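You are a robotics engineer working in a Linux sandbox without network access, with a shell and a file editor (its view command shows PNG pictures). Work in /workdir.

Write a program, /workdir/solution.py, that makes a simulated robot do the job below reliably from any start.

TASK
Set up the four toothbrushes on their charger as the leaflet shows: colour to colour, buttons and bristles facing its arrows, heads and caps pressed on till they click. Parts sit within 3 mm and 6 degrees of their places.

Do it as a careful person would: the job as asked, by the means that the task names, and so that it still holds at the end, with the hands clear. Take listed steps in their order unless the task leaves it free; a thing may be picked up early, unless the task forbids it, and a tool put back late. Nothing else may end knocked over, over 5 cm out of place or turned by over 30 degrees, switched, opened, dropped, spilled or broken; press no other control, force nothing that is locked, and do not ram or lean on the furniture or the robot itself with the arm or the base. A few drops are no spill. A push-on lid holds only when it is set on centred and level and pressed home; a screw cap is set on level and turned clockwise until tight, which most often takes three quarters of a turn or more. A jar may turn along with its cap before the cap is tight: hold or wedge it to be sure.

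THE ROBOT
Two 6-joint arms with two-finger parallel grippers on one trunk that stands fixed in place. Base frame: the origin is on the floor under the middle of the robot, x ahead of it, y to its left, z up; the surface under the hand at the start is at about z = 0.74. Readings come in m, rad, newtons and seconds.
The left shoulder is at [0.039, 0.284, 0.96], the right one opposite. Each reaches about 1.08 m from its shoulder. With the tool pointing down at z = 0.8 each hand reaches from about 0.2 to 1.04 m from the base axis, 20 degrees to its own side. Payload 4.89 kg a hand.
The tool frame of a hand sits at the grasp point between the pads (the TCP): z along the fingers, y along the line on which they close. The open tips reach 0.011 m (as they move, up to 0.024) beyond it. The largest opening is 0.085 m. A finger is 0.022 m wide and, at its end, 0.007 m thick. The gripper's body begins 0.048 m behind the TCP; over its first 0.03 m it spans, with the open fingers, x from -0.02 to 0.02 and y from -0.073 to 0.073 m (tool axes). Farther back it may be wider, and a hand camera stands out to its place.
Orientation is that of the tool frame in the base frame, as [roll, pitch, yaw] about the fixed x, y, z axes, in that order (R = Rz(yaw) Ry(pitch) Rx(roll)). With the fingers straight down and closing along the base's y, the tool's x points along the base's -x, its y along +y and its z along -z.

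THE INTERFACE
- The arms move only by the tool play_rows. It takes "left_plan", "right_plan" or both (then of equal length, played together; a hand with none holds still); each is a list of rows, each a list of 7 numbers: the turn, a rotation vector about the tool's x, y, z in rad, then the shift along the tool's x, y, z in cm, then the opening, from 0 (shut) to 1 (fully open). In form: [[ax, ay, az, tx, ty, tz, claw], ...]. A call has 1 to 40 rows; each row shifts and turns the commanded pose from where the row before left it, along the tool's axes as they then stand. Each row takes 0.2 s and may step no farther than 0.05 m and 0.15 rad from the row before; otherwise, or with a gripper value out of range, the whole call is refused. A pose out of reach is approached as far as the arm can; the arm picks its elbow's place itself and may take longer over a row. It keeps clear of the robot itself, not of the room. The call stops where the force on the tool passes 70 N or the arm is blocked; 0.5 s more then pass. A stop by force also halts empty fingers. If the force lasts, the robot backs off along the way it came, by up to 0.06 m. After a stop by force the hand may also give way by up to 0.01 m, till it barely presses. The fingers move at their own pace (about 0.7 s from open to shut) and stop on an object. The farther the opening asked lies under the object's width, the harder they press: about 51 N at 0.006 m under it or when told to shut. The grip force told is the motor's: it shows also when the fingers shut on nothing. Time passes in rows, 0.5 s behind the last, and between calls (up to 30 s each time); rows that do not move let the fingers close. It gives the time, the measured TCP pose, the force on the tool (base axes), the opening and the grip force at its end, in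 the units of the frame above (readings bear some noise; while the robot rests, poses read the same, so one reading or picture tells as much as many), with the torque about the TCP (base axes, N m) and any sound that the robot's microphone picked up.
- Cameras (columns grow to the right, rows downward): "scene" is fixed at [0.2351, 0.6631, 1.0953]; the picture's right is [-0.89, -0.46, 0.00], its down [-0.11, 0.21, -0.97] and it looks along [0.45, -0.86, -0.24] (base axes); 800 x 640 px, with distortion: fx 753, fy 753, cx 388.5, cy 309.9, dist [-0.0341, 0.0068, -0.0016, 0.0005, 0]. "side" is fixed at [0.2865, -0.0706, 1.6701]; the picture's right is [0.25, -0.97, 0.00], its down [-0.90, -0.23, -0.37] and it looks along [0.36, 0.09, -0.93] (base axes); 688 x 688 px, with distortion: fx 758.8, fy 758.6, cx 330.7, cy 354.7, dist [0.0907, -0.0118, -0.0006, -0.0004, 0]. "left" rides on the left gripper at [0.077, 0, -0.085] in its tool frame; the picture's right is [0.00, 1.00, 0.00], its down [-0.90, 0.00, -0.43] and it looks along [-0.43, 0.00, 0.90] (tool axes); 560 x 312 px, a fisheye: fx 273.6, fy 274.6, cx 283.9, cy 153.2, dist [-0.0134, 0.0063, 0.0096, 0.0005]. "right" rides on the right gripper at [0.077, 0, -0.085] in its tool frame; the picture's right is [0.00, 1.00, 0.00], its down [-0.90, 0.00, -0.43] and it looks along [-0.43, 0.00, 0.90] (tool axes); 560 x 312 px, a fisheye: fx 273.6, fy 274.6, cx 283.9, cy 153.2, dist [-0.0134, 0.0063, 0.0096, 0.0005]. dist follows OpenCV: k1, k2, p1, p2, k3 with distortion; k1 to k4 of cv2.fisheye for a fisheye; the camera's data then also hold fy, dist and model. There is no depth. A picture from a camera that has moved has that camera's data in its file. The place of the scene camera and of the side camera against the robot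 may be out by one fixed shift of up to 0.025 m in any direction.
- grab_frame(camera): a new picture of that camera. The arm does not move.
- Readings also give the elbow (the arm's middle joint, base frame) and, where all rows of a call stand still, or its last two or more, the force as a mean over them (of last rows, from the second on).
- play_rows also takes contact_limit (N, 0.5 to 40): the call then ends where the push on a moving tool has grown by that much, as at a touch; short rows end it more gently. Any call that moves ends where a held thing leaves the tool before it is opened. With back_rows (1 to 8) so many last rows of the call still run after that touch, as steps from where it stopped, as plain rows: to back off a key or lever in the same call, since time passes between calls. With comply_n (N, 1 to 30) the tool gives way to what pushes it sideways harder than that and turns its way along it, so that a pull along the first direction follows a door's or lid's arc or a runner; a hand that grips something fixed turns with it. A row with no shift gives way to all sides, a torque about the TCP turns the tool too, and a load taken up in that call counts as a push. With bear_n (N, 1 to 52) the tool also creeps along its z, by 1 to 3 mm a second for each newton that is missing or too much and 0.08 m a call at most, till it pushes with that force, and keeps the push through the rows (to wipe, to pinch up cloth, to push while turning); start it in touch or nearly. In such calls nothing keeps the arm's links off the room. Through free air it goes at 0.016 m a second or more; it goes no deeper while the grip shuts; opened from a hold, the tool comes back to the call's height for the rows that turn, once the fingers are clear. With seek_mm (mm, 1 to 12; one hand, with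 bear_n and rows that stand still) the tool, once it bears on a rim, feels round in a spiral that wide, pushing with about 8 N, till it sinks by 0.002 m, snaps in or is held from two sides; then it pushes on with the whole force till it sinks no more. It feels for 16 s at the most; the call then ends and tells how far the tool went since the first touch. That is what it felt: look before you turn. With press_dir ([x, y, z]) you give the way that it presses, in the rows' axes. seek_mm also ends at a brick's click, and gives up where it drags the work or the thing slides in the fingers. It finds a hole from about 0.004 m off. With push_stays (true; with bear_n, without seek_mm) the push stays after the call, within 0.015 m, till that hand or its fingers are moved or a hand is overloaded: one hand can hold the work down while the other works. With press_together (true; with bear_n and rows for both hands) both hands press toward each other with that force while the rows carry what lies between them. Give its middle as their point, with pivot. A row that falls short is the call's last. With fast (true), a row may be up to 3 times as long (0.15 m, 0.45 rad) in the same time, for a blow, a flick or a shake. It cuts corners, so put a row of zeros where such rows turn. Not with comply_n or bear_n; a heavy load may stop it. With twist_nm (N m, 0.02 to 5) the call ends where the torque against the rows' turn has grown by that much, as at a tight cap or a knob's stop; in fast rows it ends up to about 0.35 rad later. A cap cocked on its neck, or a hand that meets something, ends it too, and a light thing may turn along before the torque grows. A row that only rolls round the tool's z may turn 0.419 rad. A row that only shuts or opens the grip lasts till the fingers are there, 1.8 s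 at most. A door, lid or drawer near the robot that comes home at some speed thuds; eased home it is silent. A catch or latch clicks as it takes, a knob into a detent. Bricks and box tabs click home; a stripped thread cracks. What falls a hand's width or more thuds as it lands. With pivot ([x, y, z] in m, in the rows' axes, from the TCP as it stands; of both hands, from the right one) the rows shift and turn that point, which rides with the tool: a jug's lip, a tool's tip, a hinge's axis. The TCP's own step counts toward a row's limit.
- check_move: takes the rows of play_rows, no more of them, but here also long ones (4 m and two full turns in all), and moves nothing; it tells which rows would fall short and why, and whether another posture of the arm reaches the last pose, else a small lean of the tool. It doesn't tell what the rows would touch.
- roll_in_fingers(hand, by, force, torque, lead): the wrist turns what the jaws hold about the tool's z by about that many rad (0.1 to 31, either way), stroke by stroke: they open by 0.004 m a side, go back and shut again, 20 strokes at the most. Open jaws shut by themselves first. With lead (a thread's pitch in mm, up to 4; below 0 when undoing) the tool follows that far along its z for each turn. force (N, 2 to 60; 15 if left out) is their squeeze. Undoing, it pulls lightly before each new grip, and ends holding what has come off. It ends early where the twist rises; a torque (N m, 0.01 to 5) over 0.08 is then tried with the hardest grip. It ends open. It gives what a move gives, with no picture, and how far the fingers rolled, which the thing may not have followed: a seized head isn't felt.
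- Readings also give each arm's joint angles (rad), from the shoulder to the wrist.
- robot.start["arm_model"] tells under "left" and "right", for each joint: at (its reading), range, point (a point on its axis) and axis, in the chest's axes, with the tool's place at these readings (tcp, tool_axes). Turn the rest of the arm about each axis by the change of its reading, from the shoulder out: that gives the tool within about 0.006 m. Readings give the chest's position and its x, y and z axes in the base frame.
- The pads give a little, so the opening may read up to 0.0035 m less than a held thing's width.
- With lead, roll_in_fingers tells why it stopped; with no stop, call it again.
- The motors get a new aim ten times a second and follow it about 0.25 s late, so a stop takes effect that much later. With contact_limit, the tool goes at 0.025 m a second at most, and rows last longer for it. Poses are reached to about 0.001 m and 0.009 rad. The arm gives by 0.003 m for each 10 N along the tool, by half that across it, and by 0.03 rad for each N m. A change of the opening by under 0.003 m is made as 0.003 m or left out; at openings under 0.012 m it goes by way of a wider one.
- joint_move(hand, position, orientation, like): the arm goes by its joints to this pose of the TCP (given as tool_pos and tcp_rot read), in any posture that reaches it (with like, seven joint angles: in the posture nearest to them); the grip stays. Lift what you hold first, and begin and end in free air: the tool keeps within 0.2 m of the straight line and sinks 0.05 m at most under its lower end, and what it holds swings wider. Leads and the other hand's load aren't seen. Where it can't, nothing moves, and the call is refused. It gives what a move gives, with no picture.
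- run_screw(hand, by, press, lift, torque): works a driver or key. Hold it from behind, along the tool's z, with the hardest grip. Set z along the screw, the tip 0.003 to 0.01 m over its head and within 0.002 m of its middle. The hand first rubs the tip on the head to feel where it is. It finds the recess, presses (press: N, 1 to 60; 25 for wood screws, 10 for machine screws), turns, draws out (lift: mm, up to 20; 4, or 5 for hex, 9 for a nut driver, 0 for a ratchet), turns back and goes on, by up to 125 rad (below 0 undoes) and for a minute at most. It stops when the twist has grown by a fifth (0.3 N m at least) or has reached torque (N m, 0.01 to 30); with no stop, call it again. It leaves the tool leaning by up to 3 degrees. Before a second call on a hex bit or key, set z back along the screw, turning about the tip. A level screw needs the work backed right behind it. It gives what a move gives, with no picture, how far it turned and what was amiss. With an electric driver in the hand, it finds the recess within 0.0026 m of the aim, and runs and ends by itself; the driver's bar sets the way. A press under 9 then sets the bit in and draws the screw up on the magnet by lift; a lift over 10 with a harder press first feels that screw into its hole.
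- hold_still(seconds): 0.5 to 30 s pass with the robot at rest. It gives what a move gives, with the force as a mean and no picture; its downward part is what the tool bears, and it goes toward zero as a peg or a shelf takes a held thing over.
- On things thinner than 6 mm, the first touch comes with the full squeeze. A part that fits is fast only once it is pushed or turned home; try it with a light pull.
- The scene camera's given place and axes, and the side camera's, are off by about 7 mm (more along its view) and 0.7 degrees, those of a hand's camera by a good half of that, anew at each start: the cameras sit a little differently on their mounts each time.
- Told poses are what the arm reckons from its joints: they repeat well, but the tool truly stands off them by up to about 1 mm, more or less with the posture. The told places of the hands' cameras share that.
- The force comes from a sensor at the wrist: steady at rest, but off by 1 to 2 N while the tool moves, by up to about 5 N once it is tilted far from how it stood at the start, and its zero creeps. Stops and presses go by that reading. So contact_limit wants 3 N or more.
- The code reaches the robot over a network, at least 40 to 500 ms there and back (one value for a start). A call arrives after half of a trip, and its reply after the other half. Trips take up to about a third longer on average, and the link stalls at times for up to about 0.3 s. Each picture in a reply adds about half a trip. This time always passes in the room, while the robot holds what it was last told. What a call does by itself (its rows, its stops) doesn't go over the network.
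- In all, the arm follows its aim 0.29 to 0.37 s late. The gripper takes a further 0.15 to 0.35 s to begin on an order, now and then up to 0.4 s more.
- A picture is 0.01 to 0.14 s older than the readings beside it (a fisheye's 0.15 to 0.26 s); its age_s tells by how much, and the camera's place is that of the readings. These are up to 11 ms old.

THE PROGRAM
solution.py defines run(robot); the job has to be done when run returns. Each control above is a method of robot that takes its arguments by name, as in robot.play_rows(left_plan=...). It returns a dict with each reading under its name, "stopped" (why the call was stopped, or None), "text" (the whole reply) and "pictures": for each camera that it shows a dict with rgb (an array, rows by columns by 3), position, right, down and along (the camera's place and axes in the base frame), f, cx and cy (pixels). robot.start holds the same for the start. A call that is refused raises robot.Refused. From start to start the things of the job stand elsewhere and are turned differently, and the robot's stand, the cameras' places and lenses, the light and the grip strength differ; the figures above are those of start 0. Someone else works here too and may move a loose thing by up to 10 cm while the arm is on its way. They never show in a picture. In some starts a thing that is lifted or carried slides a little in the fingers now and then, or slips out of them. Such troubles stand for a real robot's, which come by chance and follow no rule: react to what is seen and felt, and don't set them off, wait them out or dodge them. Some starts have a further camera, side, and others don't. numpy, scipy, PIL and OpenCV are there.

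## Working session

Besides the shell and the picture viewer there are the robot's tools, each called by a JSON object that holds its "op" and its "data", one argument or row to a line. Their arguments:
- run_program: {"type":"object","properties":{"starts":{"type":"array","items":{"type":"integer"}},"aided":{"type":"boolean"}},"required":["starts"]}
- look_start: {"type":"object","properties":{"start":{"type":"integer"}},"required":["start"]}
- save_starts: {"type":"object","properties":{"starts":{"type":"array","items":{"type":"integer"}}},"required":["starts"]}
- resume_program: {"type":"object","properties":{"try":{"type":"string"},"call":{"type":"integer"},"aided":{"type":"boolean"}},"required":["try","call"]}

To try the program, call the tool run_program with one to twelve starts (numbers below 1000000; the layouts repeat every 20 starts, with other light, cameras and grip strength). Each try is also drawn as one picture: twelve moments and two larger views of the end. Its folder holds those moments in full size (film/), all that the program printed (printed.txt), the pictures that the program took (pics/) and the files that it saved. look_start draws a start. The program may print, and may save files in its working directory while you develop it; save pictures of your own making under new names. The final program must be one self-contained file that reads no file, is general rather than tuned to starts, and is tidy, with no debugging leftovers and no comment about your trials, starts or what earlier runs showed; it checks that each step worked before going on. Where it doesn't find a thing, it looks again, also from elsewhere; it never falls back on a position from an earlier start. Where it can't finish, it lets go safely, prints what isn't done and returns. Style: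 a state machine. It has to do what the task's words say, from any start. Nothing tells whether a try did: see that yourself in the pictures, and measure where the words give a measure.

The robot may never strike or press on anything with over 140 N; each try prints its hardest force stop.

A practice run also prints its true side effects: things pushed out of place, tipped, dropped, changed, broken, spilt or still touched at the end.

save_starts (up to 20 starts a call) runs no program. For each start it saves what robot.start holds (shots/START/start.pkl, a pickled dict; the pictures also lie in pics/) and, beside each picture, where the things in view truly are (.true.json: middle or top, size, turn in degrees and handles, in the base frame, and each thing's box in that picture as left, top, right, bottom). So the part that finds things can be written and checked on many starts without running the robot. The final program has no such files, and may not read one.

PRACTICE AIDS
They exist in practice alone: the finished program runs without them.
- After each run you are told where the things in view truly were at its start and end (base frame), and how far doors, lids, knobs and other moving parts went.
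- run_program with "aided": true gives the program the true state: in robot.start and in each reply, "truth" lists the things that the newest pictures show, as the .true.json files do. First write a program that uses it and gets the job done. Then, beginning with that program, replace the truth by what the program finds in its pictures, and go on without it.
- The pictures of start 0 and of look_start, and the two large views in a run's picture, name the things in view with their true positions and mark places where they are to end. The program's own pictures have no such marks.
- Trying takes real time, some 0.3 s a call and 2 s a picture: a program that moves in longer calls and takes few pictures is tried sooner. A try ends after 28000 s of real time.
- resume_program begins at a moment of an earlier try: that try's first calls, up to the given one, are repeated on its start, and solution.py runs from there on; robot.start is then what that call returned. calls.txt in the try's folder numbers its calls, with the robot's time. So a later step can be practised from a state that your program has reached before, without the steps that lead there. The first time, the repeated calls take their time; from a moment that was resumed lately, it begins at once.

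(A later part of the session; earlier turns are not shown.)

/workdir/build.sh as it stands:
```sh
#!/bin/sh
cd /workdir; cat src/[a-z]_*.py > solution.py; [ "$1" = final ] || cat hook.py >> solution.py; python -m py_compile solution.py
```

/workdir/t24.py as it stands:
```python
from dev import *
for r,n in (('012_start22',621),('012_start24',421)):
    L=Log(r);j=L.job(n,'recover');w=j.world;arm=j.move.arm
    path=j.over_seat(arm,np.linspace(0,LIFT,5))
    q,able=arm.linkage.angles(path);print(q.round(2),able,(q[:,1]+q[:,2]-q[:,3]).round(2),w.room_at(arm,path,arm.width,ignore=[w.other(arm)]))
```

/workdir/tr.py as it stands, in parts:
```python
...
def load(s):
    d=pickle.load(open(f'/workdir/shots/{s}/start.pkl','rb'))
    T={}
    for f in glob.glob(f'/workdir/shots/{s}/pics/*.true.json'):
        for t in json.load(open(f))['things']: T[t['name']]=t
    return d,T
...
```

{"op": "run_program", "data": {
  "starts": [100,101,102,103,104,105,106,107,108,109,110,111],
  "aided": false
}}

```text
start 100: the program ran to its end; ended at 1143 s after 497 calls; force stops 0; side effects: none; picture: runs/014_start100/film.png
truly, at the start (base frame, m): family charger middle [0.533, 0.009, 0.769], turned -39.0 degrees; blue toothbrush handle middle [0.688, 0.166, 0.82], turned -65.0 degrees; orange toothbrush handle middle [0.588, 0.167, 0.82], turned -130.0 degrees; green toothbrush handle middle [0.738, 0.245, 0.82], turned -40.0 degrees; pink toothbrush handle middle [0.638, 0.246, 0.82], turned -105.0 degrees; blue brush head middle [0.684, -0.224, 0.785], turned -120.0 degrees; blue brush cap middle [0.771, -0.208, 0.762], turned 37.0 degrees; orange brush head middle [0.594, -0.314, 0.785], turned -55.0 degrees; orange brush cap middle [0.784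, 0.145, 0.762], turned -100.0 degrees; green brush head middle [0.594, -0.224, 0.785], turned -80.0 degrees; green brush cap middle [0.734, -0.152, 0.762], turned 158.0 degrees; pink brush head middle [0.684, -0.314, 0.785], turned -140.0 degrees; pink brush cap middle [0.789, -0.017, 0.762], turned -20.0 degrees; toothbrush board middle [0.686, -0.034, 0.751], turned -90.0 degrees; toothbrush leaflet middle [0.984, -0.017, 0.873], turned -91.0 degrees
truly, at the end (base frame, m): family charger middle [0.435, -0.04, 0.759], turned -90.0 degrees; blue toothbrush handle middle [0.44, 0.05, 0.826], turned -91.0 degrees; orange toothbrush handle middle [0.441, -0.01, 0.826], turned -90.0 degrees; green toothbrush handle middle [0.441, -0.071, 0.826], turned -90.0 degrees; pink toothbrush handle middle [0.441, -0.131, 0.826], turned -89.0 degrees; blue brush head middle [0.44, 0.05, 0.913], turned -90.0 degrees; blue brush cap middle [0.44, 0.05, 0.936], turned 30.0 degrees; orange brush head middle [0.441, -0.01, 0.913], turned -90.0 degrees; orange brush cap middle [0.441, -0.01, 0.936], turned 0.0 degrees; green brush head middle [0.441, -0.071, 0.913], turned -90.0 degrees; green brush cap middle [0.441, -0.071, 0.936], turned -90.0 degrees; pink brush head middle [0.441, -0.131, 0.913], turned -90.0 degrees; pink brush cap middle [0.441, -0.131, 0.936], turned 0.0 degrees
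truly, parts that move: entrance handle turns from 0 (shut) to 35 (open) degrees: -0 at the start, -0 to -0 on the way, -0 at the end
All four toothbrushes are set up.

start 101: the program ran to its end; ended at 1789 s after 742 calls; force stops 0; side effects: none; picture: runs/014_start101/film.png
truly, at the start (base frame, m): family charger middle [0.638, -0.145, 0.769], turned 56.0 degrees; blue toothbrush handle middle [0.737, 0.039, 0.82], turned -66.0 degrees; orange toothbrush handle middle [0.637, 0.041, 0.82], turned -131.0 degrees; green toothbrush handle middle [0.789, 0.118, 0.82], turned -41.0 degrees; pink toothbrush handle middle [0.689, 0.12, 0.82], turned -106.0 degrees; blue brush head middle [0.73, -0.351, 0.785], turned -121.0 degrees; blue brush cap middle [0.827, 0.025, 0.762], turned -46.0 degrees; orange brush head middle [0.638, -0.439, 0.785], turned -56.0 degrees; orange brush cap middle [0.823, -0.183, 0.762], turned 119.0 degrees; green brush head middle [0.64, -0.349, 0.785], turned -81.0 degrees; green brush cap middle [0.795, -0.369, 0.762], turned -32.0 degrees; pink brush head middle [0.728, -0.441, 0.785], turned -141.0 degrees; pink brush cap middle [0.883, -0.332, 0.762], turned -1.0 degrees; toothbrush board middle [0.733, -0.161, 0.751], turned -91.0 degrees
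truly, at the end (base frame, m): family charger middle [0.474, -0.16, 0.759], turned -90.0 degrees; blue toothbrush handle middle [0.48, -0.07, 0.826], turned -89.0 degrees; orange toothbrush handle middle [0.48, -0.13, 0.826], turned -90.0 degrees; green toothbrush handle middle [0.48, -0.19, 0.826], turned -89.0 degrees; pink toothbrush handle middle [0.481, -0.25, 0.826], turned -90.0 degrees; blue brush head middle [0.48, -0.07, 0.913], turned -90.0 degrees; blue brush cap middle [0.48, -0.07, 0.936], turned 0.0 degrees; orange brush head middle [0.48, -0.13, 0.913], turned -90.0 degrees; orange brush cap middle [0.48, -0.13, 0.936], turned 15.0 degrees; green brush head middle [0.48, -0.19, 0.913], turned -90.0 degrees; green brush cap middle [0.48, -0.19, 0.936], turned -1.0 degrees; pink brush head middle [0.481, -0.25, 0.913], turned -90.0 degrees; pink brush cap middle [0.481, -0.25, 0.936], turned 0.0 degrees
truly, parts that move: entrance handle turns from 0 (shut) to 35 (open) degrees: -0 at the start, -0 to -0 on the way, -0 at the end
pick: the left arm stopped on its way: stopped in row 8 (left hand): the held thing left the tool; the commanded pose is now the measured one
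line_up: the blue handle does not go on
line_up: the blue handle does not go on
line_up: the right arm stopped on its way: stopped in row 10 (right hand): the held thing left the tool; the commanded pose is now the measured one
set_down: the right arm stopped on its way: stopped in row 11 (right hand): the held thing left the tool; the commanded pose is now the measured one
All four toothbrushes are set up.

start 102: the program ran to its end; ended at 1287 s after 579 calls; force stops 0; side effects: none; picture: runs/014_start102/film.png
truly, at the start (base frame, m): family charger middle [0.616, 0.078, 0.768], turned 54.0 degrees; blue toothbrush handle middle [0.786, 0.258, 0.82], turned -66.0 degrees; orange toothbrush handle middle [0.686, 0.26, 0.82], turned -131.0 degrees; green toothbrush handle middle [0.837, 0.338, 0.82], turned -41.0 degrees; pink toothbrush handle middle [0.737, 0.339, 0.82], turned -106.0 degrees; blue brush head middle [0.779, -0.132, 0.785], turned -121.0 degrees; blue brush cap middle [0.89, -0.031, 0.762], turned -173.0 degrees; orange brush head middle [0.687, -0.22, 0.785], turned -56.0 degrees; orange brush cap middle [0.879, 0.267, 0.762], turned -20.0 degrees; green brush head middle [0.689, -0.13, 0.785], turned -81.0 degrees; green brush cap middle [0.812, 0.028, 0.762], turned 22.0 degrees; pink brush head middle [0.777, -0.222, 0.785], turned -141.0 degrees; pink brush cap middle [0.803, -0.056, 0.762], turned 150.0 degrees
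truly, at the end (base frame, m): family charger middle [0.515, 0.0, 0.759], turned -90.0 degrees; blue toothbrush handle middle [0.521, 0.09, 0.826], turned -91.0 degrees; orange toothbrush handle middle [0.521, 0.03, 0.826], turned -91.0 degrees; green toothbrush handle middle [0.52, -0.03, 0.826], turned -91.0 degrees; pink toothbrush handle middle [0.521, -0.09, 0.826], turned -90.0 degrees; blue brush head middle [0.521, 0.09, 0.913], turned -90.0 degrees; blue brush cap middle [0.521, 0.09, 0.936], turned 1.0 degrees; orange brush head middle [0.521, 0.03, 0.913], turned -90.0 degrees; orange brush cap middle [0.521, 0.03, 0.936], turned -1.0 degrees; green brush head middle [0.52, -0.03, 0.913], turned -89.0 degrees; green brush cap middle [0.52, -0.03, 0.936], turned 15.0 degrees; pink brush head middle [0.521, -0.09, 0.913], turned -90.0 degrees; pink brush cap middle [0.521, -0.09, 0.936], turned -31.0 degrees
truly, parts that move: entrance handle turns from 0 (shut) to 35 (open) degrees: -0 at the start, -0 to -0 on the way, -0 at the end
line_up: the right arm stopped on its way: stopped in row 6 (right hand): the held thing left the tool; the commanded pose is now the measured one
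All four toothbrushes are set up.

start 103: the program ran to its end; ended at 1482 s after 581 calls; force stops 0; side effects: none; picture: runs/014_start103/film.png
truly, at the start (base frame, m): family charger middle [0.548, -0.096, 0.769], turned 174.0 degrees; blue toothbrush handle middle [0.638, 0.153, 0.82], turned -66.0 degrees; orange toothbrush handle middle [0.538, 0.155, 0.82], turned -131.0 degrees; green toothbrush handle middle [0.689, 0.232, 0.82], turned -41.0 degrees; pink toothbrush handle middle [0.589, 0.234, 0.82], turned -106.0 degrees; blue brush head middle [0.631, -0.237, 0.785], turned -121.0 degrees; blue brush cap middle [0.759, -0.003, 0.762], turned -37.0 degrees; orange brush head middle [0.539, -0.326, 0.785], turned -56.0 degrees; orange brush cap middle [0.773, -0.084, 0.762], turned 115.0 degrees; green brush head middle [0.541, -0.236, 0.785], turned -81.0 degrees; green brush cap middle [0.651, -0.016, 0.762], turned -108.0 degrees; pink brush head middle [0.629, -0.327, 0.785], turned -141.0 degrees; pink brush cap middle [0.675, -0.276, 0.762], turned 154.0 degrees; toothbrush board middle [0.634, -0.047, 0.751], turned -91.0 degrees; entrance handle middle [0.987, 0.495, 1.06], turned to -0.0 degrees (shut 0.0, open 35.0)
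truly, at the end (base frame, m): family charger middle [0.374, -0.04, 0.759], turned -90.0 degrees; blue toothbrush handle middle [0.38, 0.05, 0.826], turned -90.0 degrees; orange toothbrush handle middle [0.38, -0.009, 0.826], turned -89.0 degrees; green toothbrush handle middle [0.38, -0.069, 0.826], turned -90.0 degrees; pink toothbrush handle middle [0.381, -0.13, 0.826], turned -90.0 degrees; blue brush head middle [0.38, 0.05, 0.913], turned -90.0 degrees; blue brush cap middle [0.38, 0.05, 0.936], turned -47.0 degrees; orange brush head middle [0.38, -0.009, 0.913], turned -90.0 degrees; orange brush cap middle [0.38, -0.009, 0.936], turned 0.0 degrees; green brush head middle [0.38, -0.069, 0.913], turned -90.0 degrees; green brush cap middle [0.38, -0.069, 0.936], turned 0.0 degrees; pink brush head middle [0.381, -0.13, 0.913], turned -90.0 degrees; pink brush cap middle [0.381, -0.13, 0.936], turned -60.0 degrees
truly, parts that move: entrance handle turns from 0 (shut) to 35 (open) degrees: -0 at the start, -0 to -0 on the way, -0 at the end
line_up: the right arm stopped on its way: stopped in row 5 (right hand): the held thing left the tool; the commanded pose is now the measured one
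All four toothbrushes are set up.

start 104: the program ran to its end; ended at 1229 s after 543 calls; force stops 0; side effects: none; picture: runs/014_start104/film.png
truly, at the start (base frame, m): family charger middle [0.557, -0.077, 0.769], turned 116.0 degrees; blue toothbrush handle middle [0.689, 0.079, 0.82], turned -70.0 degrees; orange toothbrush handle middle [0.589, 0.087, 0.82], turned -135.0 degrees; green toothbrush handle middle [0.745, 0.154, 0.82], turned -45.0 degrees; pink toothbrush handle middle [0.645, 0.162, 0.82], turned -110.0 degrees; blue brush head middle [0.657, -0.31, 0.785], turned -125.0 degrees; blue brush cap middle [0.784, -0.001, 0.762], turned -76.0 degrees; orange brush head middle [0.56, -0.393, 0.785], turned -60.0 degrees; orange brush cap middle [0.733, -0.277, 0.762], turned 14.0 degrees; green brush head middle [0.568, -0.303, 0.785], turned -85.0 degrees; green brush cap middle [0.873, -0.254, 0.752], turned -178.0 degrees; pink brush head middle [0.65, -0.4, 0.785], turned -145.0 degrees; pink brush cap middle [0.824, -0.127, 0.762], turned -169.0 degrees; toothbrush board middle [0.673, -0.121, 0.751], turned -95.0 degrees
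truly, at the end (base frame, m): family charger middle [0.394, -0.021, 0.759], turned -90.0 degrees; blue toothbrush handle middle [0.401, 0.07, 0.826], turned -90.0 degrees; orange toothbrush handle middle [0.401, 0.009, 0.826], turned -90.0 degrees; green toothbrush handle middle [0.4, -0.051, 0.826], turned -90.0 degrees; pink toothbrush handle middle [0.401, -0.111, 0.826], turned -90.0 degrees; blue brush head middle [0.401, 0.07, 0.913], turned -90.0 degrees; blue brush cap middle [0.401, 0.07, 0.936], turned -3.0 degrees; orange brush head middle [0.401, 0.009, 0.913], turned -90.0 degrees; orange brush cap middle [0.401, 0.009, 0.936], turned 1.0 degrees; green brush head middle [0.4, -0.051, 0.913], turned -90.0 degrees; green brush cap middle [0.4, -0.051, 0.936], turned 56.0 degrees; pink brush head middle [0.401, -0.111, 0.913], turned -90.0 degrees; pink brush cap middle [0.401, -0.11, 0.936], turned 0.0 degrees
truly, parts that move: entrance handle turns from 0 (shut) to 35 (open) degrees: -0 at the start, -0 to -0 on the way, -0 at the end
line_up: the pink cap has slid too far in the fingers
All four toothbrushes are set up.

start 105: the program ran to its end; ended at 1266 s after 602 calls; force stops 0; side effects: none; picture: runs/014_start105/film.png
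truly, at the start (base frame, m): family charger middle [0.445, -0.062, 0.767], turned 17.0 degrees; blue toothbrush handle middle [0.636, 0.073, 0.82], turned -67.0 degrees; orange toothbrush handle middle [0.536, 0.077, 0.82], turned -132.0 degrees; green toothbrush handle middle [0.689, 0.152, 0.82], turned -42.0 degrees; pink toothbrush handle middle [0.589, 0.155, 0.82], turned -107.0 degrees; blue brush head middle [0.621, -0.316, 0.785], turned -122.0 degrees; blue brush cap middle [0.663, -0.069, 0.762], turned -16.0 degrees; orange brush head middle [0.528, -0.403, 0.785], turned -57.0 degrees; orange brush cap middle [0.673, -0.326, 0.762], turned 57.0 degrees; green brush head middle [0.531, -0.313, 0.785], turned -82.0 degrees; green brush cap middle [0.775, 0.049, 0.762], turned 159.0 degrees; pink brush head middle [0.618, -0.406, 0.785], turned -142.0 degrees; pink brush cap middle [0.639, -0.174, 0.762], turned 159.0 degrees; toothbrush board middle [0.628, -0.126, 0.751], turned -92.0 degrees; toothbrush leaflet middle [0.928, -0.115, 0.873], turned -92.0 degrees
truly, at the end (base frame, m): family charger middle [0.374, -0.119, 0.759], turned -90.0 degrees; blue toothbrush handle middle [0.38, -0.029, 0.826], turned -90.0 degrees; orange toothbrush handle middle [0.381, -0.09, 0.826], turned -91.0 degrees; green toothbrush handle middle [0.381, -0.15, 0.826], turned -89.0 degrees; pink toothbrush handle middle [0.381, -0.21, 0.826], turned -90.0 degrees; blue brush head middle [0.38, -0.029, 0.913], turned -90.0 degrees; blue brush cap middle [0.38, -0.029, 0.936], turned -1.0 degrees; orange brush head middle [0.381, -0.09, 0.913], turned -90.0 degrees; orange brush cap middle [0.381, -0.09, 0.936], turned -2.0 degrees; green brush head middle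 [0.381, -0.15, 0.913], turned -90.0 degrees; green brush cap middle [0.381, -0.15, 0.936], turned 0.0 degrees; pink brush head middle [0.381, -0.21, 0.913], turned -90.0 degrees; pink brush cap middle [0.381, -0.21, 0.936], turned -90.0 degrees
truly, parts that move: entrance handle turns from 0 (shut) to 35 (open) degrees: -0 at the start, -0 to -0 on the way, -0 at the end
pick: the pink handle does not show where it was
All four toothbrushes are set up.

start 106: the program ran to its end; ended at 1197 s after 515 calls; force stops 0; side effects: none; picture: runs/014_start106/film.png
truly, at the start (base frame, m): family charger middle [0.478, 0.033, 0.769], turned 136.0 degrees; blue toothbrush handle middle [0.64, 0.25, 0.82], turned -65.0 degrees; orange toothbrush handle middle [0.54, 0.25, 0.82], turned -130.0 degrees; green toothbrush handle middle [0.69, 0.33, 0.82], turned -40.0 degrees; pink toothbrush handle middle [0.59, 0.33, 0.82], turned -105.0 degrees; blue brush head middle [0.64, -0.14, 0.785], turned -120.0 degrees; blue brush cap middle [0.723, -0.079, 0.762], turned -46.0 degrees; orange brush head middle [0.55, -0.23, 0.785], turned -55.0 degrees; orange brush cap middle [0.649, -0.068, 0.762], turned -76.0 degrees; green brush head middle [0.55, -0.14, 0.785], turned -80.0 degrees; green brush cap middle [0.82, -0.025, 0.752], turned -4.0 degrees; pink brush head middle [0.64, -0.23, 0.785], turned -140.0 degrees; pink brush cap middle [0.782, 0.212, 0.762], turned 0.0 degrees; entrance handle middle [0.987, 0.595, 1.06], turned to -0.0 degrees (shut 0.0, open 35.0); toothbrush board middle [0.64, 0.05, 0.751], turned -90.0 degrees
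truly, at the end (base frame, m): family charger middle [0.374, 0.0, 0.759], turned -90.0 degrees; blue toothbrush handle middle [0.38, 0.091, 0.826], turned -91.0 degrees; orange toothbrush handle middle [0.38, 0.03, 0.826], turned -90.0 degrees; green toothbrush handle middle [0.381, -0.03, 0.826], turned -90.0 degrees; pink toothbrush handle middle [0.381, -0.09, 0.826], turned -90.0 degrees; blue brush head middle [0.38, 0.091, 0.913], turned -90.0 degrees; blue brush cap middle [0.38, 0.091, 0.936], turned 45.0 degrees; orange brush head middle [0.38, 0.03, 0.913], turned -90.0 degrees; orange brush cap middle [0.38, 0.03, 0.936], turned 0.0 degrees; green brush head middle [0.381, -0.03, 0.913], turned -90.0 degrees; green brush cap middle [0.381, -0.03, 0.936], turned -112.0 degrees; pink brush head middle [0.381, -0.09, 0.913], turned -90.0 degrees; pink brush cap middle [0.381, -0.09, 0.936], turned -30.0 degrees
truly, parts that move: entrance handle turns from 0 (shut) to 35 (open) degrees: -0 at the start, -0 to -0 on the way, -0 at the end
All four toothbrushes are set up.

start 107: the program ran to its end; ended at 1318 s after 584 calls; force stops 0; side effects: none; picture: runs/014_start107/film.png
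truly, at the start (base frame, m): family charger middle [0.549, -0.044, 0.767], turned 29.0 degrees; blue toothbrush handle middle [0.735, 0.099, 0.82], turned -66.0 degrees; orange toothbrush handle middle [0.636, 0.101, 0.82], turned -131.0 degrees; green toothbrush handle middle [0.786, 0.179, 0.82], turned -41.0 degrees; pink toothbrush handle middle [0.686, 0.18, 0.82], turned -106.0 degrees; blue brush head middle [0.731, -0.291, 0.785], turned -121.0 degrees; blue brush cap middle [0.848, -0.146, 0.762], turned 94.0 degrees; orange brush head middle [0.64, -0.38, 0.785], turned -56.0 degrees; orange brush cap middle [0.751, -0.107, 0.762], turned 8.0 degrees; green brush head middle [0.641, -0.29, 0.785], turned -81.0 degrees; green brush cap middle [0.856, -0.013, 0.762], turned 95.0 degrees; pink brush head middle [0.73, -0.381, 0.785], turned -141.0 degrees; pink brush cap middle [0.808, -0.277, 0.762], turned -27.0 degrees; toothbrush board middle [0.733, -0.101, 0.751], turned -91.0 degrees
truly, at the end (base frame, m): family charger middle [0.474, -0.099, 0.759], turned -90.0 degrees; blue toothbrush handle middle [0.48, -0.009, 0.826], turned -91.0 degrees; orange toothbrush handle middle [0.48, -0.069, 0.826], turned -90.0 degrees; green toothbrush handle middle [0.48, -0.13, 0.826], turned -89.0 degrees; pink toothbrush handle middle [0.48, -0.189, 0.826], turned -90.0 degrees; blue brush head middle [0.48, -0.009, 0.913], turned -90.0 degrees; blue brush cap middle [0.48, -0.009, 0.936], turned -18.0 degrees; orange brush head middle [0.48, -0.069, 0.913], turned -90.0 degrees; orange brush cap middle [0.48, -0.069, 0.936], turned -12.0 degrees; green brush head middle [0.48, -0.13, 0.913], turned -90.0 degrees; green brush cap middle [0.48, -0.13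, 0.936], turned 16.0 degrees; pink brush head middle [0.48, -0.189, 0.913], turned -90.0 degrees; pink brush cap middle [0.48, -0.189, 0.936], turned -1.0 degrees
truly, parts that move: entrance handle turns from 0 (shut) to 35 (open) degrees: -0 at the start, -0 to -0 on the way, -0 at the end
line_up: the right arm stopped on its way: stopped in row 23 (right hand): the held thing left the tool; the commanded pose is now the measured one
All four toothbrushes are set up.

start 108: the program ran to its end; ended at 1037 s after 485 calls; force stops 0; side effects: none; picture: runs/014_start108/film.png
truly, at the start (base frame, m): family charger middle [0.505, 0.027, 0.768], turned 20.0 degrees; blue toothbrush handle middle [0.683, 0.152, 0.82], turned -66.0 degrees; orange toothbrush handle middle [0.583, 0.153, 0.82], turned -131.0 degrees; green toothbrush handle middle [0.735, 0.231, 0.82], turned -41.0 degrees; pink toothbrush handle middle [0.635, 0.233, 0.82], turned -106.0 degrees; blue brush head middle [0.676, -0.238, 0.785], turned -121.0 degrees; blue brush cap middle [0.793, -0.076, 0.762], turned -89.0 degrees; orange brush head middle [0.585, -0.327, 0.785], turned -56.0 degrees; orange brush cap middle [0.709, -0.084, 0.762], turned -171.0 degrees; green brush head middle [0.586, -0.237, 0.785], turned -81.0 degrees; green brush cap middle [0.78, 0.071, 0.762], turned -53.0 degrees; pink brush head middle [0.675, -0.328, 0.785], turned -141.0 degrees; pink brush cap middle [0.746, -0.155, 0.762], turned 11.0 degrees; toothbrush board middle [0.68, -0.048, 0.751], turned -91.0 degrees
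truly, at the end (base frame, m): family charger middle [0.414, -0.04, 0.759], turned -90.0 degrees; blue toothbrush handle middle [0.419, 0.05, 0.826], turned -91.0 degrees; orange toothbrush handle middle [0.421, -0.01, 0.826], turned -89.0 degrees; green toothbrush handle middle [0.421, -0.07, 0.826], turned -89.0 degrees; pink toothbrush handle middle [0.421, -0.13, 0.826], turned -90.0 degrees; blue brush head middle [0.42, 0.05, 0.913], turned -90.0 degrees; blue brush cap middle [0.421, 0.05, 0.936], turned -5.0 degrees; orange brush head middle [0.421, -0.01, 0.913], turned -89.0 degrees; orange brush cap middle [0.421, -0.01, 0.936], turned -16.0 degrees; green brush head middle [0.421, -0.07, 0.913], turned -90.0 degrees; green brush cap middle [0.421, -0.07, 0.936], turned -7.0 degrees; pink brush head middle [0.42, -0.13, 0.913], turned -90.0 degrees; pink brush cap middle [0.42, -0.13, 0.936], turned 0.0 degrees
truly, parts that move: entrance handle turns from 0 (shut) to 35 (open) degrees: -0 at the start, -0 to -0 on the way, -0 at the end
All four toothbrushes are set up.

start 109: the program ran to its end; ended at 1264 s after 545 calls; force stops 0; side effects: none; picture: runs/014_start109/film.png
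truly, at the start (base frame, m): family charger middle [0.447, 0.029, 0.768], turned 29.0 degrees; blue toothbrush handle middle [0.632, 0.231, 0.82], turned -67.0 degrees; orange toothbrush handle middle [0.532, 0.234, 0.82], turned -132.0 degrees; green toothbrush handle middle [0.685, 0.309, 0.82], turned -42.0 degrees; pink toothbrush handle middle [0.585, 0.312, 0.82], turned -107.0 degrees; blue brush head middle [0.618, -0.159, 0.785], turned -122.0 degrees; blue brush cap middle [0.733, -0.039, 0.762], turned 31.0 degrees; orange brush head middle [0.524, -0.246, 0.785], turned -57.0 degrees; orange brush cap middle [0.759, 0.169, 0.762], turned -146.0 degrees; green brush head middle [0.528, -0.156, 0.785], turned -82.0 degrees; green brush cap middle [0.709, -0.159, 0.762], turned -77.0 degrees; pink brush head middle [0.614, -0.249, 0.785], turned -142.0 degrees; pink brush cap middle [0.681, 0.152, 0.762], turned 149.0 degrees; toothbrush leaflet middle [0.921, -0.004, 0.873], turned -88.0 degrees; toothbrush board middle [0.625, 0.031, 0.751], turned -92.0 degrees; entrance handle middle [0.987, 0.545, 1.06], turned to -0.0 degrees (shut 0.0, open 35.0)
truly, at the end (base frame, m): family charger middle [0.354, 0.0, 0.759], turned -90.0 degrees; blue toothbrush handle middle [0.36, 0.091, 0.826], turned -91.0 degrees; orange toothbrush handle middle [0.36, 0.03, 0.826], turned -90.0 degrees; green toothbrush handle middle [0.36, -0.03, 0.826], turned -90.0 degrees; pink toothbrush handle middle [0.36, -0.09, 0.826], turned -89.0 degrees; blue brush head middle [0.36, 0.091, 0.913], turned -91.0 degrees; blue brush cap middle [0.36, 0.091, 0.936], turned 45.0 degrees; orange brush head middle [0.36, 0.03, 0.913], turned -90.0 degrees; orange brush cap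 middle [0.361, 0.03, 0.936], turned 1.0 degrees; green brush head middle [0.36, -0.03, 0.913], turned -90.0 degrees; green brush cap middle [0.36, -0.03, 0.936], turned 1.0 degrees; pink brush head middle [0.36, -0.09, 0.913], turned -90.0 degrees; pink brush cap middle [0.36, -0.09, 0.936], turned 16.0 degrees
truly, parts that move: entrance handle turns from 0 (shut) to 35 (open) degrees: -0 at the start, -0 to -0 on the way, -0 at the end
pick: the right arm stopped on its way: stopped in row 8 (right hand): the held thing left the tool; the commanded pose is now the measured one
All four toothbrushes are set up.

start 110: the program ran to its end; ended at 1514 s after 630 calls; force stops 0; side effects: none; picture: runs/014_start110/film.png
truly, at the start (base frame, m): family charger middle [0.474, -0.005, 0.769], turned -33.0 degrees; blue toothbrush handle middle [0.638, 0.214, 0.82], turned -67.0 degrees; orange toothbrush handle middle [0.538, 0.218, 0.82], turned -132.0 degrees; green toothbrush handle middle [0.69, 0.292, 0.82], turned -42.0 degrees; pink toothbrush handle middle [0.591, 0.296, 0.82], turned -107.0 degrees; blue brush head middle [0.623, -0.175, 0.785], turned -122.0 degrees; blue brush cap middle [0.791, 0.229, 0.762], turned -2.0 degrees; orange brush head middle [0.53, -0.262, 0.785], turned -57.0 degrees; orange brush cap middle [0.686, 0.183, 0.762], turned -128.0 degrees; green brush head middle [0.533, -0.172, 0.785], turned -82.0 degrees; green brush cap middle [0.722, -0.001, 0.762], turned -134.0 degrees; pink brush head middle [0.62, -0.265, 0.785], turned -142.0 degrees; pink brush cap middle [0.677, -0.195, 0.762], turned -37.0 degrees; toothbrush board middle [0.63, 0.015, 0.751], turned -92.0 degrees
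truly, at the end (base frame, m): family charger middle [0.373, 0.02, 0.759], turned -90.0 degrees; blue toothbrush handle middle [0.379, 0.11, 0.826], turned -90.0 degrees; orange toothbrush handle middle [0.379, 0.05, 0.826], turned -90.0 degrees; green toothbrush handle middle [0.379, -0.01, 0.826], turned -90.0 degrees; pink toothbrush handle middle [0.379, -0.07, 0.826], turned -90.0 degrees; blue brush head middle [0.379, 0.11, 0.913], turned -90.0 degrees; blue brush cap middle [0.379, 0.11, 0.936], turned 2.0 degrees; orange brush head middle [0.379, 0.05, 0.913], turned -90.0 degrees; orange brush cap middle [0.379, 0.05, 0.936], turned 0.0 degrees; green brush head middle [0.379, -0.01, 0.913], turned -90.0 degrees; green brush cap middle [0.379, -0.01, 0.936], turned -12.0 degrees; pink brush head middle [0.379, -0.07, 0.913], turned -90.0 degrees; pink brush cap middle [0.379, -0.07, 0.936], turned 0.0 degrees
truly, parts that move: entrance handle turns from 0 (shut) to 35 (open) degrees: -0 at the start, -0 to -0 on the way, -0 at the end
set_down: the left arm stopped on its way: stopped in row 9 (left hand): the held thing left the tool; the commanded pose is now the measured one
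line_up: the right arm stopped on its way: stopped in row 9 (right hand): the held thing left the tool; the commanded pose is now the measured one
set_down: the right arm stopped on its way: stopped in row 28 (right hand): the held thing left the tool; the commanded pose is now the measured one
All four toothbrushes are set up.

start 111: the program ran to its end; ended at 1608 s after 710 calls; force stops 0; side effects: none; picture: runs/014_start111/film.png
truly, at the start (base frame, m): family charger middle [0.655, -0.03, 0.769], turned -174.0 degrees; blue toothbrush handle middle [0.781, 0.084, 0.82], turned -65.0 degrees; orange toothbrush handle middle [0.681, 0.084, 0.82], turned -130.0 degrees; green toothbrush handle middle [0.832, 0.163, 0.82], turned -40.0 degrees; pink toothbrush handle middle [0.732, 0.164, 0.82], turned -105.0 degrees; blue brush head middle [0.778, -0.306, 0.785], turned -120.0 degrees; blue brush cap middle [0.919, 0.0, 0.762], turned 65.0 degrees; orange brush head middle [0.688, -0.396, 0.785], turned -55.0 degrees; orange brush cap middle [0.891, -0.199, 0.762], turned -144.0 degrees; green brush head middle [0.688, -0.306, 0.785], turned -80.0 degrees; green brush cap middle [0.862, -0.3, 0.762], turned 128.0 degrees; pink brush head middle [0.778, -0.396, 0.785], turned -140.0 degrees; pink brush cap middle [0.824, -0.128, 0.762], turned -80.0 degrees
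truly, at the end (base frame, m): family charger middle [0.514, -0.12, 0.759], turned -90.0 degrees; blue toothbrush handle middle [0.52, -0.029, 0.826], turned -91.0 degrees; orange toothbrush handle middle [0.52, -0.09, 0.826], turned -90.0 degrees; green toothbrush handle middle [0.52, -0.15, 0.826], turned -93.0 degrees; pink toothbrush handle middle [0.521, -0.21, 0.826], turned -89.0 degrees; blue brush head middle [0.52, -0.029, 0.913], turned -90.0 degrees; blue brush cap middle [0.52, -0.029, 0.936], turned 109.0 degrees; orange brush head middle [0.52, -0.09, 0.913], turned -90.0 degrees; orange brush cap middle [0.52, -0.09, 0.936], turned -110.0 degrees; green brush head middle [0.52, -0.15, 0.913], turned -90.0 degrees; green brush cap middle [0.52, -0.15, 0.936], turned 1.0 degrees; pink brush head middle [0.521, -0.21, 0.913], turned -90.0 degrees; pink brush cap middle [0.521, -0.21, 0.936], turned -150.0 degrees
truly, parts that move: entrance handle turns from 0 (shut) to 35 (open) degrees: -0 at the start, -0 to -0 on the way, -0 at the end
pick: the right arm stopped on its way: stopped in row 7 (right hand): the held thing left the tool; the commanded pose is now the measured one
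line_up: the left arm stopped on its way: stopped in row 10 (left hand): the held thing left the tool; the commanded pose is now the measured one
plan_part: the blue cap cannot be made out where it was
set_down: the left camera finds no place to look from
set_down: the left camera finds no place to look from
set_down: the left camera finds no place to look from
All four toothbrushes are set up.
```

```bash
cd /workdir && md5sum solution.py && ls runs/014_start111 && head -5 runs/014_start111/calls.txt && ls runs/014_start111/pics | wc -l && ls runs/014_start111/pics | tail -4 && for d in runs/014_*; do echo $d $(grep -c snap $d/calls.txt); done
```

```text
999a81cd918773ba0dba55fd7b41eff7  solution.py
calls.txt
film
film.png
pics
printed.txt
solution.py
1 2.8 s play_rows
2 5.6 s play_rows
3 7.0 s play_rows
4 7.1 s grab_frame
5 9.8 s play_rows
470
765_right.json
765_right.png
767_right.json
767_right.png
runs/014_start100 0
runs/014_start101 0
runs/014_start102 0
runs/014_start103 0
runs/014_start104 0
runs/014_start105 0
runs/014_start106 0
runs/014_start107 0
runs/014_start108 0
runs/014_start109 0
runs/014_start110 0
runs/014_start111 0
```

View /workdir/runs/014_start111/film.png

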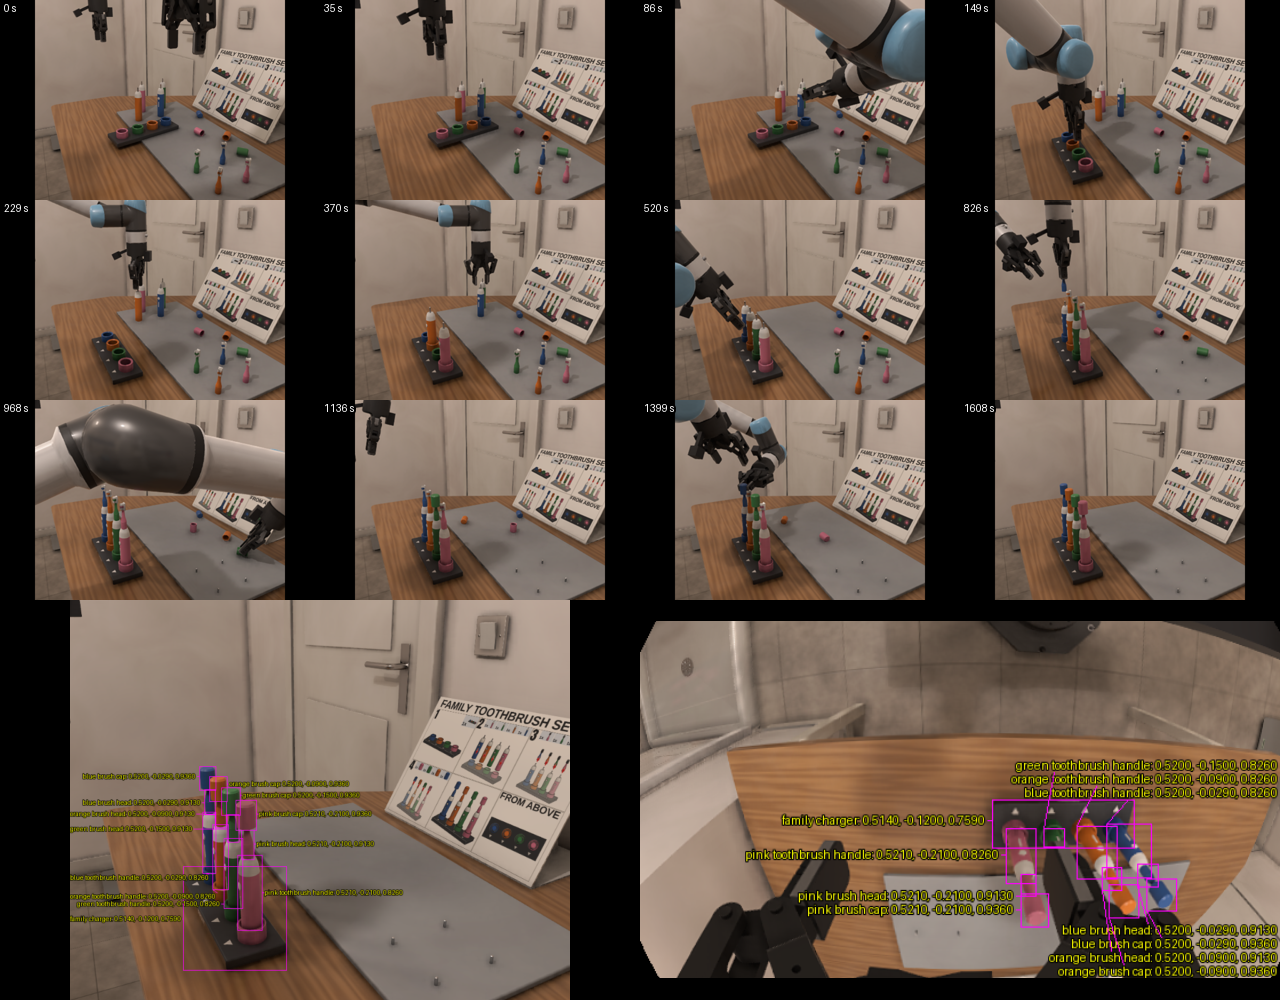

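```bash
cd /workdir && cp solution.py good_014.py && ./build.sh
```

```text
(no output)
```

{"op": "run_program", "data": {
  "starts": [101,104,111],
  "aided": true
}}

```text
start 101: the program ran to its end; ended at 1223 s after 489 calls; force stops 0; side effects: none; picture: runs/015_start101/film.png
truly, at the start (base frame, m): family charger middle [0.638, -0.145, 0.769], turned 56.0 degrees; blue toothbrush handle middle [0.737, 0.039, 0.82], turned -66.0 degrees; orange toothbrush handle middle [0.637, 0.041, 0.82], turned -131.0 degrees; green toothbrush handle middle [0.789, 0.118, 0.82], turned -41.0 degrees; pink toothbrush handle middle [0.689, 0.12, 0.82], turned -106.0 degrees; blue brush head middle [0.73, -0.351, 0.785], turned -121.0 degrees; blue brush cap middle [0.827, 0.025, 0.762], turned -46.0 degrees; orange brush head middle [0.638, -0.439, 0.785], turned -56.0 degrees; orange brush cap middle [0.823, -0.183, 0.762], turned 119.0 degrees; green brush head middle [0.64, -0.349, 0.785], turned -81.0 degrees; green brush cap middle [0.795, -0.369, 0.762], turned -32.0 degrees; pink brush head middle [0.728, -0.441, 0.785], turned -141.0 degrees; pink brush cap middle [0.883, -0.332, 0.762], turned -1.0 degrees; toothbrush board middle [0.733, -0.161, 0.751], turned -91.0 degrees
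truly, at the end (base frame, m): family charger middle [0.474, -0.16, 0.759], turned -90.0 degrees; blue toothbrush handle middle [0.48, -0.07, 0.826], turned -90.0 degrees; orange toothbrush handle middle [0.48, -0.13, 0.826], turned -89.0 degrees; green toothbrush handle middle [0.48, -0.19, 0.826], turned -89.0 degrees; pink toothbrush handle middle [0.48, -0.25, 0.826], turned -90.0 degrees; blue brush head middle [0.48, -0.07, 0.913], turned -90.0 degrees; blue brush cap middle [0.48, -0.07, 0.936], turned 0.0 degrees; orange brush head middle [0.48, -0.13, 0.913], turned -89.0 degrees; orange brush cap middle [0.48, -0.13, 0.936], turned 0.0 degrees; green brush head middle [0.48, -0.19, 0.913], turned -90.0 degrees; green brush cap middle [0.48, -0.19, 0.936], turned -1.0 degrees; pink brush head middle [0.481, -0.25, 0.913], turned -90.0 degrees; pink brush cap middle [0.481, -0.25, 0.936], turned -1.0 degrees
truly, parts that move: entrance handle turns from 0 (shut) to 35 (open) degrees: -0 at the start, -0 to -0 on the way, -0 at the end
setbacks 0 open []

start 104: the program ran to its end; ended at 1272 s after 544 calls; force stops 0; side effects: none; picture: runs/015_start104/film.png
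truly, at the start (base frame, m): family charger middle [0.557, -0.077, 0.769], turned 116.0 degrees; blue toothbrush handle middle [0.689, 0.079, 0.82], turned -70.0 degrees; orange toothbrush handle middle [0.589, 0.087, 0.82], turned -135.0 degrees; green toothbrush handle middle [0.745, 0.154, 0.82], turned -45.0 degrees; pink toothbrush handle middle [0.645, 0.162, 0.82], turned -110.0 degrees; blue brush head middle [0.657, -0.31, 0.785], turned -125.0 degrees; blue brush cap middle [0.784, -0.001, 0.762], turned -76.0 degrees; orange brush head middle [0.56, -0.393, 0.785], turned -60.0 degrees; orange brush cap middle [0.733, -0.277, 0.762], turned 14.0 degrees; green brush head middle [0.568, -0.303, 0.785], turned -85.0 degrees; green brush cap middle [0.873, -0.254, 0.752], turned -178.0 degrees; pink brush head middle [0.65, -0.4, 0.785], turned -145.0 degrees; pink brush cap middle [0.824, -0.127, 0.762], turned -169.0 degrees; toothbrush board middle [0.673, -0.121, 0.751], turned -95.0 degrees
truly, at the end (base frame, m): family charger middle [0.394, -0.021, 0.759], turned -90.0 degrees; blue toothbrush handle middle [0.4, 0.069, 0.826], turned -91.0 degrees; orange toothbrush handle middle [0.4, 0.01, 0.826], turned -90.0 degrees; green toothbrush handle middle [0.401, -0.051, 0.826], turned -90.0 degrees; pink toothbrush handle middle [0.401, -0.111, 0.826], turned -90.0 degrees; blue brush head middle [0.4, 0.069, 0.913], turned -90.0 degrees; blue brush cap middle [0.4, 0.069, 0.936], turned -2.0 degrees; orange brush head middle [0.4, 0.01, 0.913], turned -90.0 degrees; orange brush cap middle [0.4, 0.01, 0.936], turned 1.0 degrees; green brush head middle [0.401, -0.051, 0.913], turned -90.0 degrees; green brush cap middle [0.401, -0.051, 0.936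], turned 53.0 degrees; pink brush head middle [0.401, -0.111, 0.913], turned -90.0 degrees; pink brush cap middle [0.401, -0.111, 0.936], turned 0.0 degrees
truly, parts that move: entrance handle turns from 0 (shut) to 35 (open) degrees: -0 at the start, -0 to -0 on the way, -0 at the end
setbacks 1 open []

start 111: the program ran to its end; ended at 1369 s after 578 calls; force stops 0; side effects: none; picture: runs/015_start111/film.png
truly, at the start (base frame, m): family charger middle [0.655, -0.03, 0.769], turned -174.0 degrees; blue toothbrush handle middle [0.781, 0.084, 0.82], turned -65.0 degrees; orange toothbrush handle middle [0.681, 0.084, 0.82], turned -130.0 degrees; green toothbrush handle middle [0.832, 0.163, 0.82], turned -40.0 degrees; pink toothbrush handle middle [0.732, 0.164, 0.82], turned -105.0 degrees; blue brush head middle [0.778, -0.306, 0.785], turned -120.0 degrees; blue brush cap middle [0.919, 0.0, 0.762], turned 65.0 degrees; orange brush head middle [0.688, -0.396, 0.785], turned -55.0 degrees; orange brush cap middle [0.891, -0.199, 0.762], turned -144.0 degrees; green brush head middle [0.688, -0.306, 0.785], turned -80.0 degrees; green brush cap middle [0.862, -0.3, 0.762], turned 128.0 degrees; pink brush head middle [0.778, -0.396, 0.785], turned -140.0 degrees; pink brush cap middle [0.824, -0.128, 0.762], turned -80.0 degrees
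truly, at the end (base frame, m): family charger middle [0.514, -0.12, 0.759], turned -90.0 degrees; blue toothbrush handle middle [0.519, -0.03, 0.826], turned -91.0 degrees; orange toothbrush handle middle [0.52, -0.09, 0.826], turned -88.0 degrees; green toothbrush handle middle [0.521, -0.15, 0.826], turned -90.0 degrees; pink toothbrush handle middle [0.521, -0.21, 0.826], turned -89.0 degrees; blue brush head middle [0.519, -0.03, 0.913], turned -90.0 degrees; blue brush cap middle [0.519, -0.03, 0.936], turned 113.0 degrees; orange brush head middle [0.52, -0.09, 0.913], turned -89.0 degrees; orange brush cap middle [0.52, -0.09, 0.936], turned 0.0 degrees; green brush head middle [0.521, -0.15, 0.913], turned -90.0 degrees; green brush cap middle [0.521, -0.15, 0.936], turned -45.0 degrees; pink brush head middle [0.521, -0.21, 0.913], turned -90.0 degrees; pink brush cap middle [0.521, -0.21, 0.936], turned 0.0 degrees
truly, parts that move: entrance handle turns from 0 (shut) to 35 (open) degrees: -0 at the start, -0 to -0 on the way, -0 at the end
setbacks 1 open []
```

```bash
cd /workdir && python summ.py 015
```

```text
== 015_start101 [489 1223s] END setbacks 0
== 015_start104 [544 1272s] END setbacks 1
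    [421 976s] NOTE line_up: the pink cap has slid too far in the fingers
== 015_start111 [578 1369s] END setbacks 1
    [51 105s] MISFOUND blue head [ 0.7771 -0.3051 0.7902] tilt 1.2 yaw 89.7 | err [-0.9 0.9 5.2] T 0 -120.0
    [91 203s] MISFOUND blue head [ 0.7763 -0.3054 0.7894] tilt 1.8 yaw 89.9 | err [-1.7 0.6 4.4] T 0 -120.0
    [404 988s] NOTE line_up: the right arm SLIP
```

```bash
cd /workdir && sed -i "s/(('012_start22',621),('012_start24',421))/(('015_start104',421),)/" t24.py && ./py t24.py; ./seg 015_start104 405 421 220 | grep -E "plan |measure_held" | cut -c1-210
cat > t28.py <<'E'
import json,glob,sys,numpy as np
d=sys.argv[1];a,b=map(int,sys.argv[2:4])
out=[]
for f in sorted(glob.glob(f'runs/{d}/pics/*.json')):
    n,c=f.split('/')[-1][:-5].split('_')
    if a<=int(n)<=b:
        j=json.load(open(f));p=j.get('position') or j.get('camera',{}).get('position')
        out.append(f"{n}{c[0]}"+','.join('%d'%round(100*x) for x in p))
print(' '.join(out))
E
python t28.py 014_start101 95 340
```

```text
[[-0.11  0.4   1.98  1.34  0.92 -2.96]
 [-0.11  0.37  1.97  1.34  0.92 -2.96]
 [-0.11  0.35  1.96  1.34  0.92 -2.96]
 [-0.11  0.33  1.94  1.34  0.92 -2.96]
 [-0.11  0.31  1.93  1.34  0.92 -2.96]] [False False False False False] [1.04 1.   0.97 0.93 0.9 ] [-1. -1. -1. -1. -1.]
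[409 944s]    plan right seat cost 2.94 w 0.024 at [21. -0. 20.] pick z [-0.16 -0.07 -0.98] x [-0.89 -0.41  0.17] place z [-0.49  0.85 -0.17] x [ 0.09 -0.15 -0.99] [ 0.411 -0.129  0.94 ]
[421 976s]    fit measure_held [0.88 1.   0.97] moved 0.6 1.7 pink cap [ 0.4001 -0.1112  0.9878] tilt 1.7 yaw 30.3 | err [ 0.1 -0.2 -1.2] T 1 -59.0
[421 976s]    fit measure_held [1.   1.   0.92] moved 0.5 0.3 pink head [ 0.4009 -0.1116  0.9128] tilt 0.3 yaw -89.7 | err [-0.1 -0.6 -0.2] T 0 -90.0
095l66,3,113 097l44,10,117 099l31,10,115 103r24,-33,120 105r50,-28,114 107r64,-30,110 110r64,-7,113 112r45,-3,115 114r29,-6,119 118l54,11,95 120l56,-5,95 124l58,9,100 132r64,-32,100 134r32,-36,102 135l40,-13,100 144l35,-14,96 148r35,-8,90 151l57,20,97 153l59,1,97 156l64,14,101 165r64,-44,91 167r34,-45,100 168l42,-25,102 178l33,-18,92 182r38,-21,94 185l62,12,97 187l64,-7,97 190l73,-4,100 199l28,32,119 202l44,27,115 204l68,31,112 206l62,7,113 208l49,10,116 210l33,7,119 213r24,-27,120 215r44,-26,114 218r65,-25,111 220r63,-4,113 222r51,-7,117 224r31,-5,118 228l69,19,95 230l71,2,95 233l81,4,100 241r64,-38,100 243r32,-42,102 244l44,-26,100 253l33,-12,92 256r36,-11,98 259l63,12,97 261l65,-7,97 264l68,8,100 271r64,-26,100 273r34,-27,100 274l44,0,100 278r64,-26,100 280r34,-27,100 281l44,0,100 283r64,-26,99 285r34,-27,99 286l44,0,100 288r64,-26,99 290r34,-27,100 291l44,0,100 298r80,-13,94 300r45,-10,102 301l56,6,100 310l52,14,97 312l55,-5,97 314l56,6,100 321r64,-26,100 324r34,-27,99 325l44,0,100 328r64,-26,100 330r34,-27,100 331l44,0,100 333r64,-26,99 335r34,-27,100 336l44,0,100 338r64,-26,100
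```

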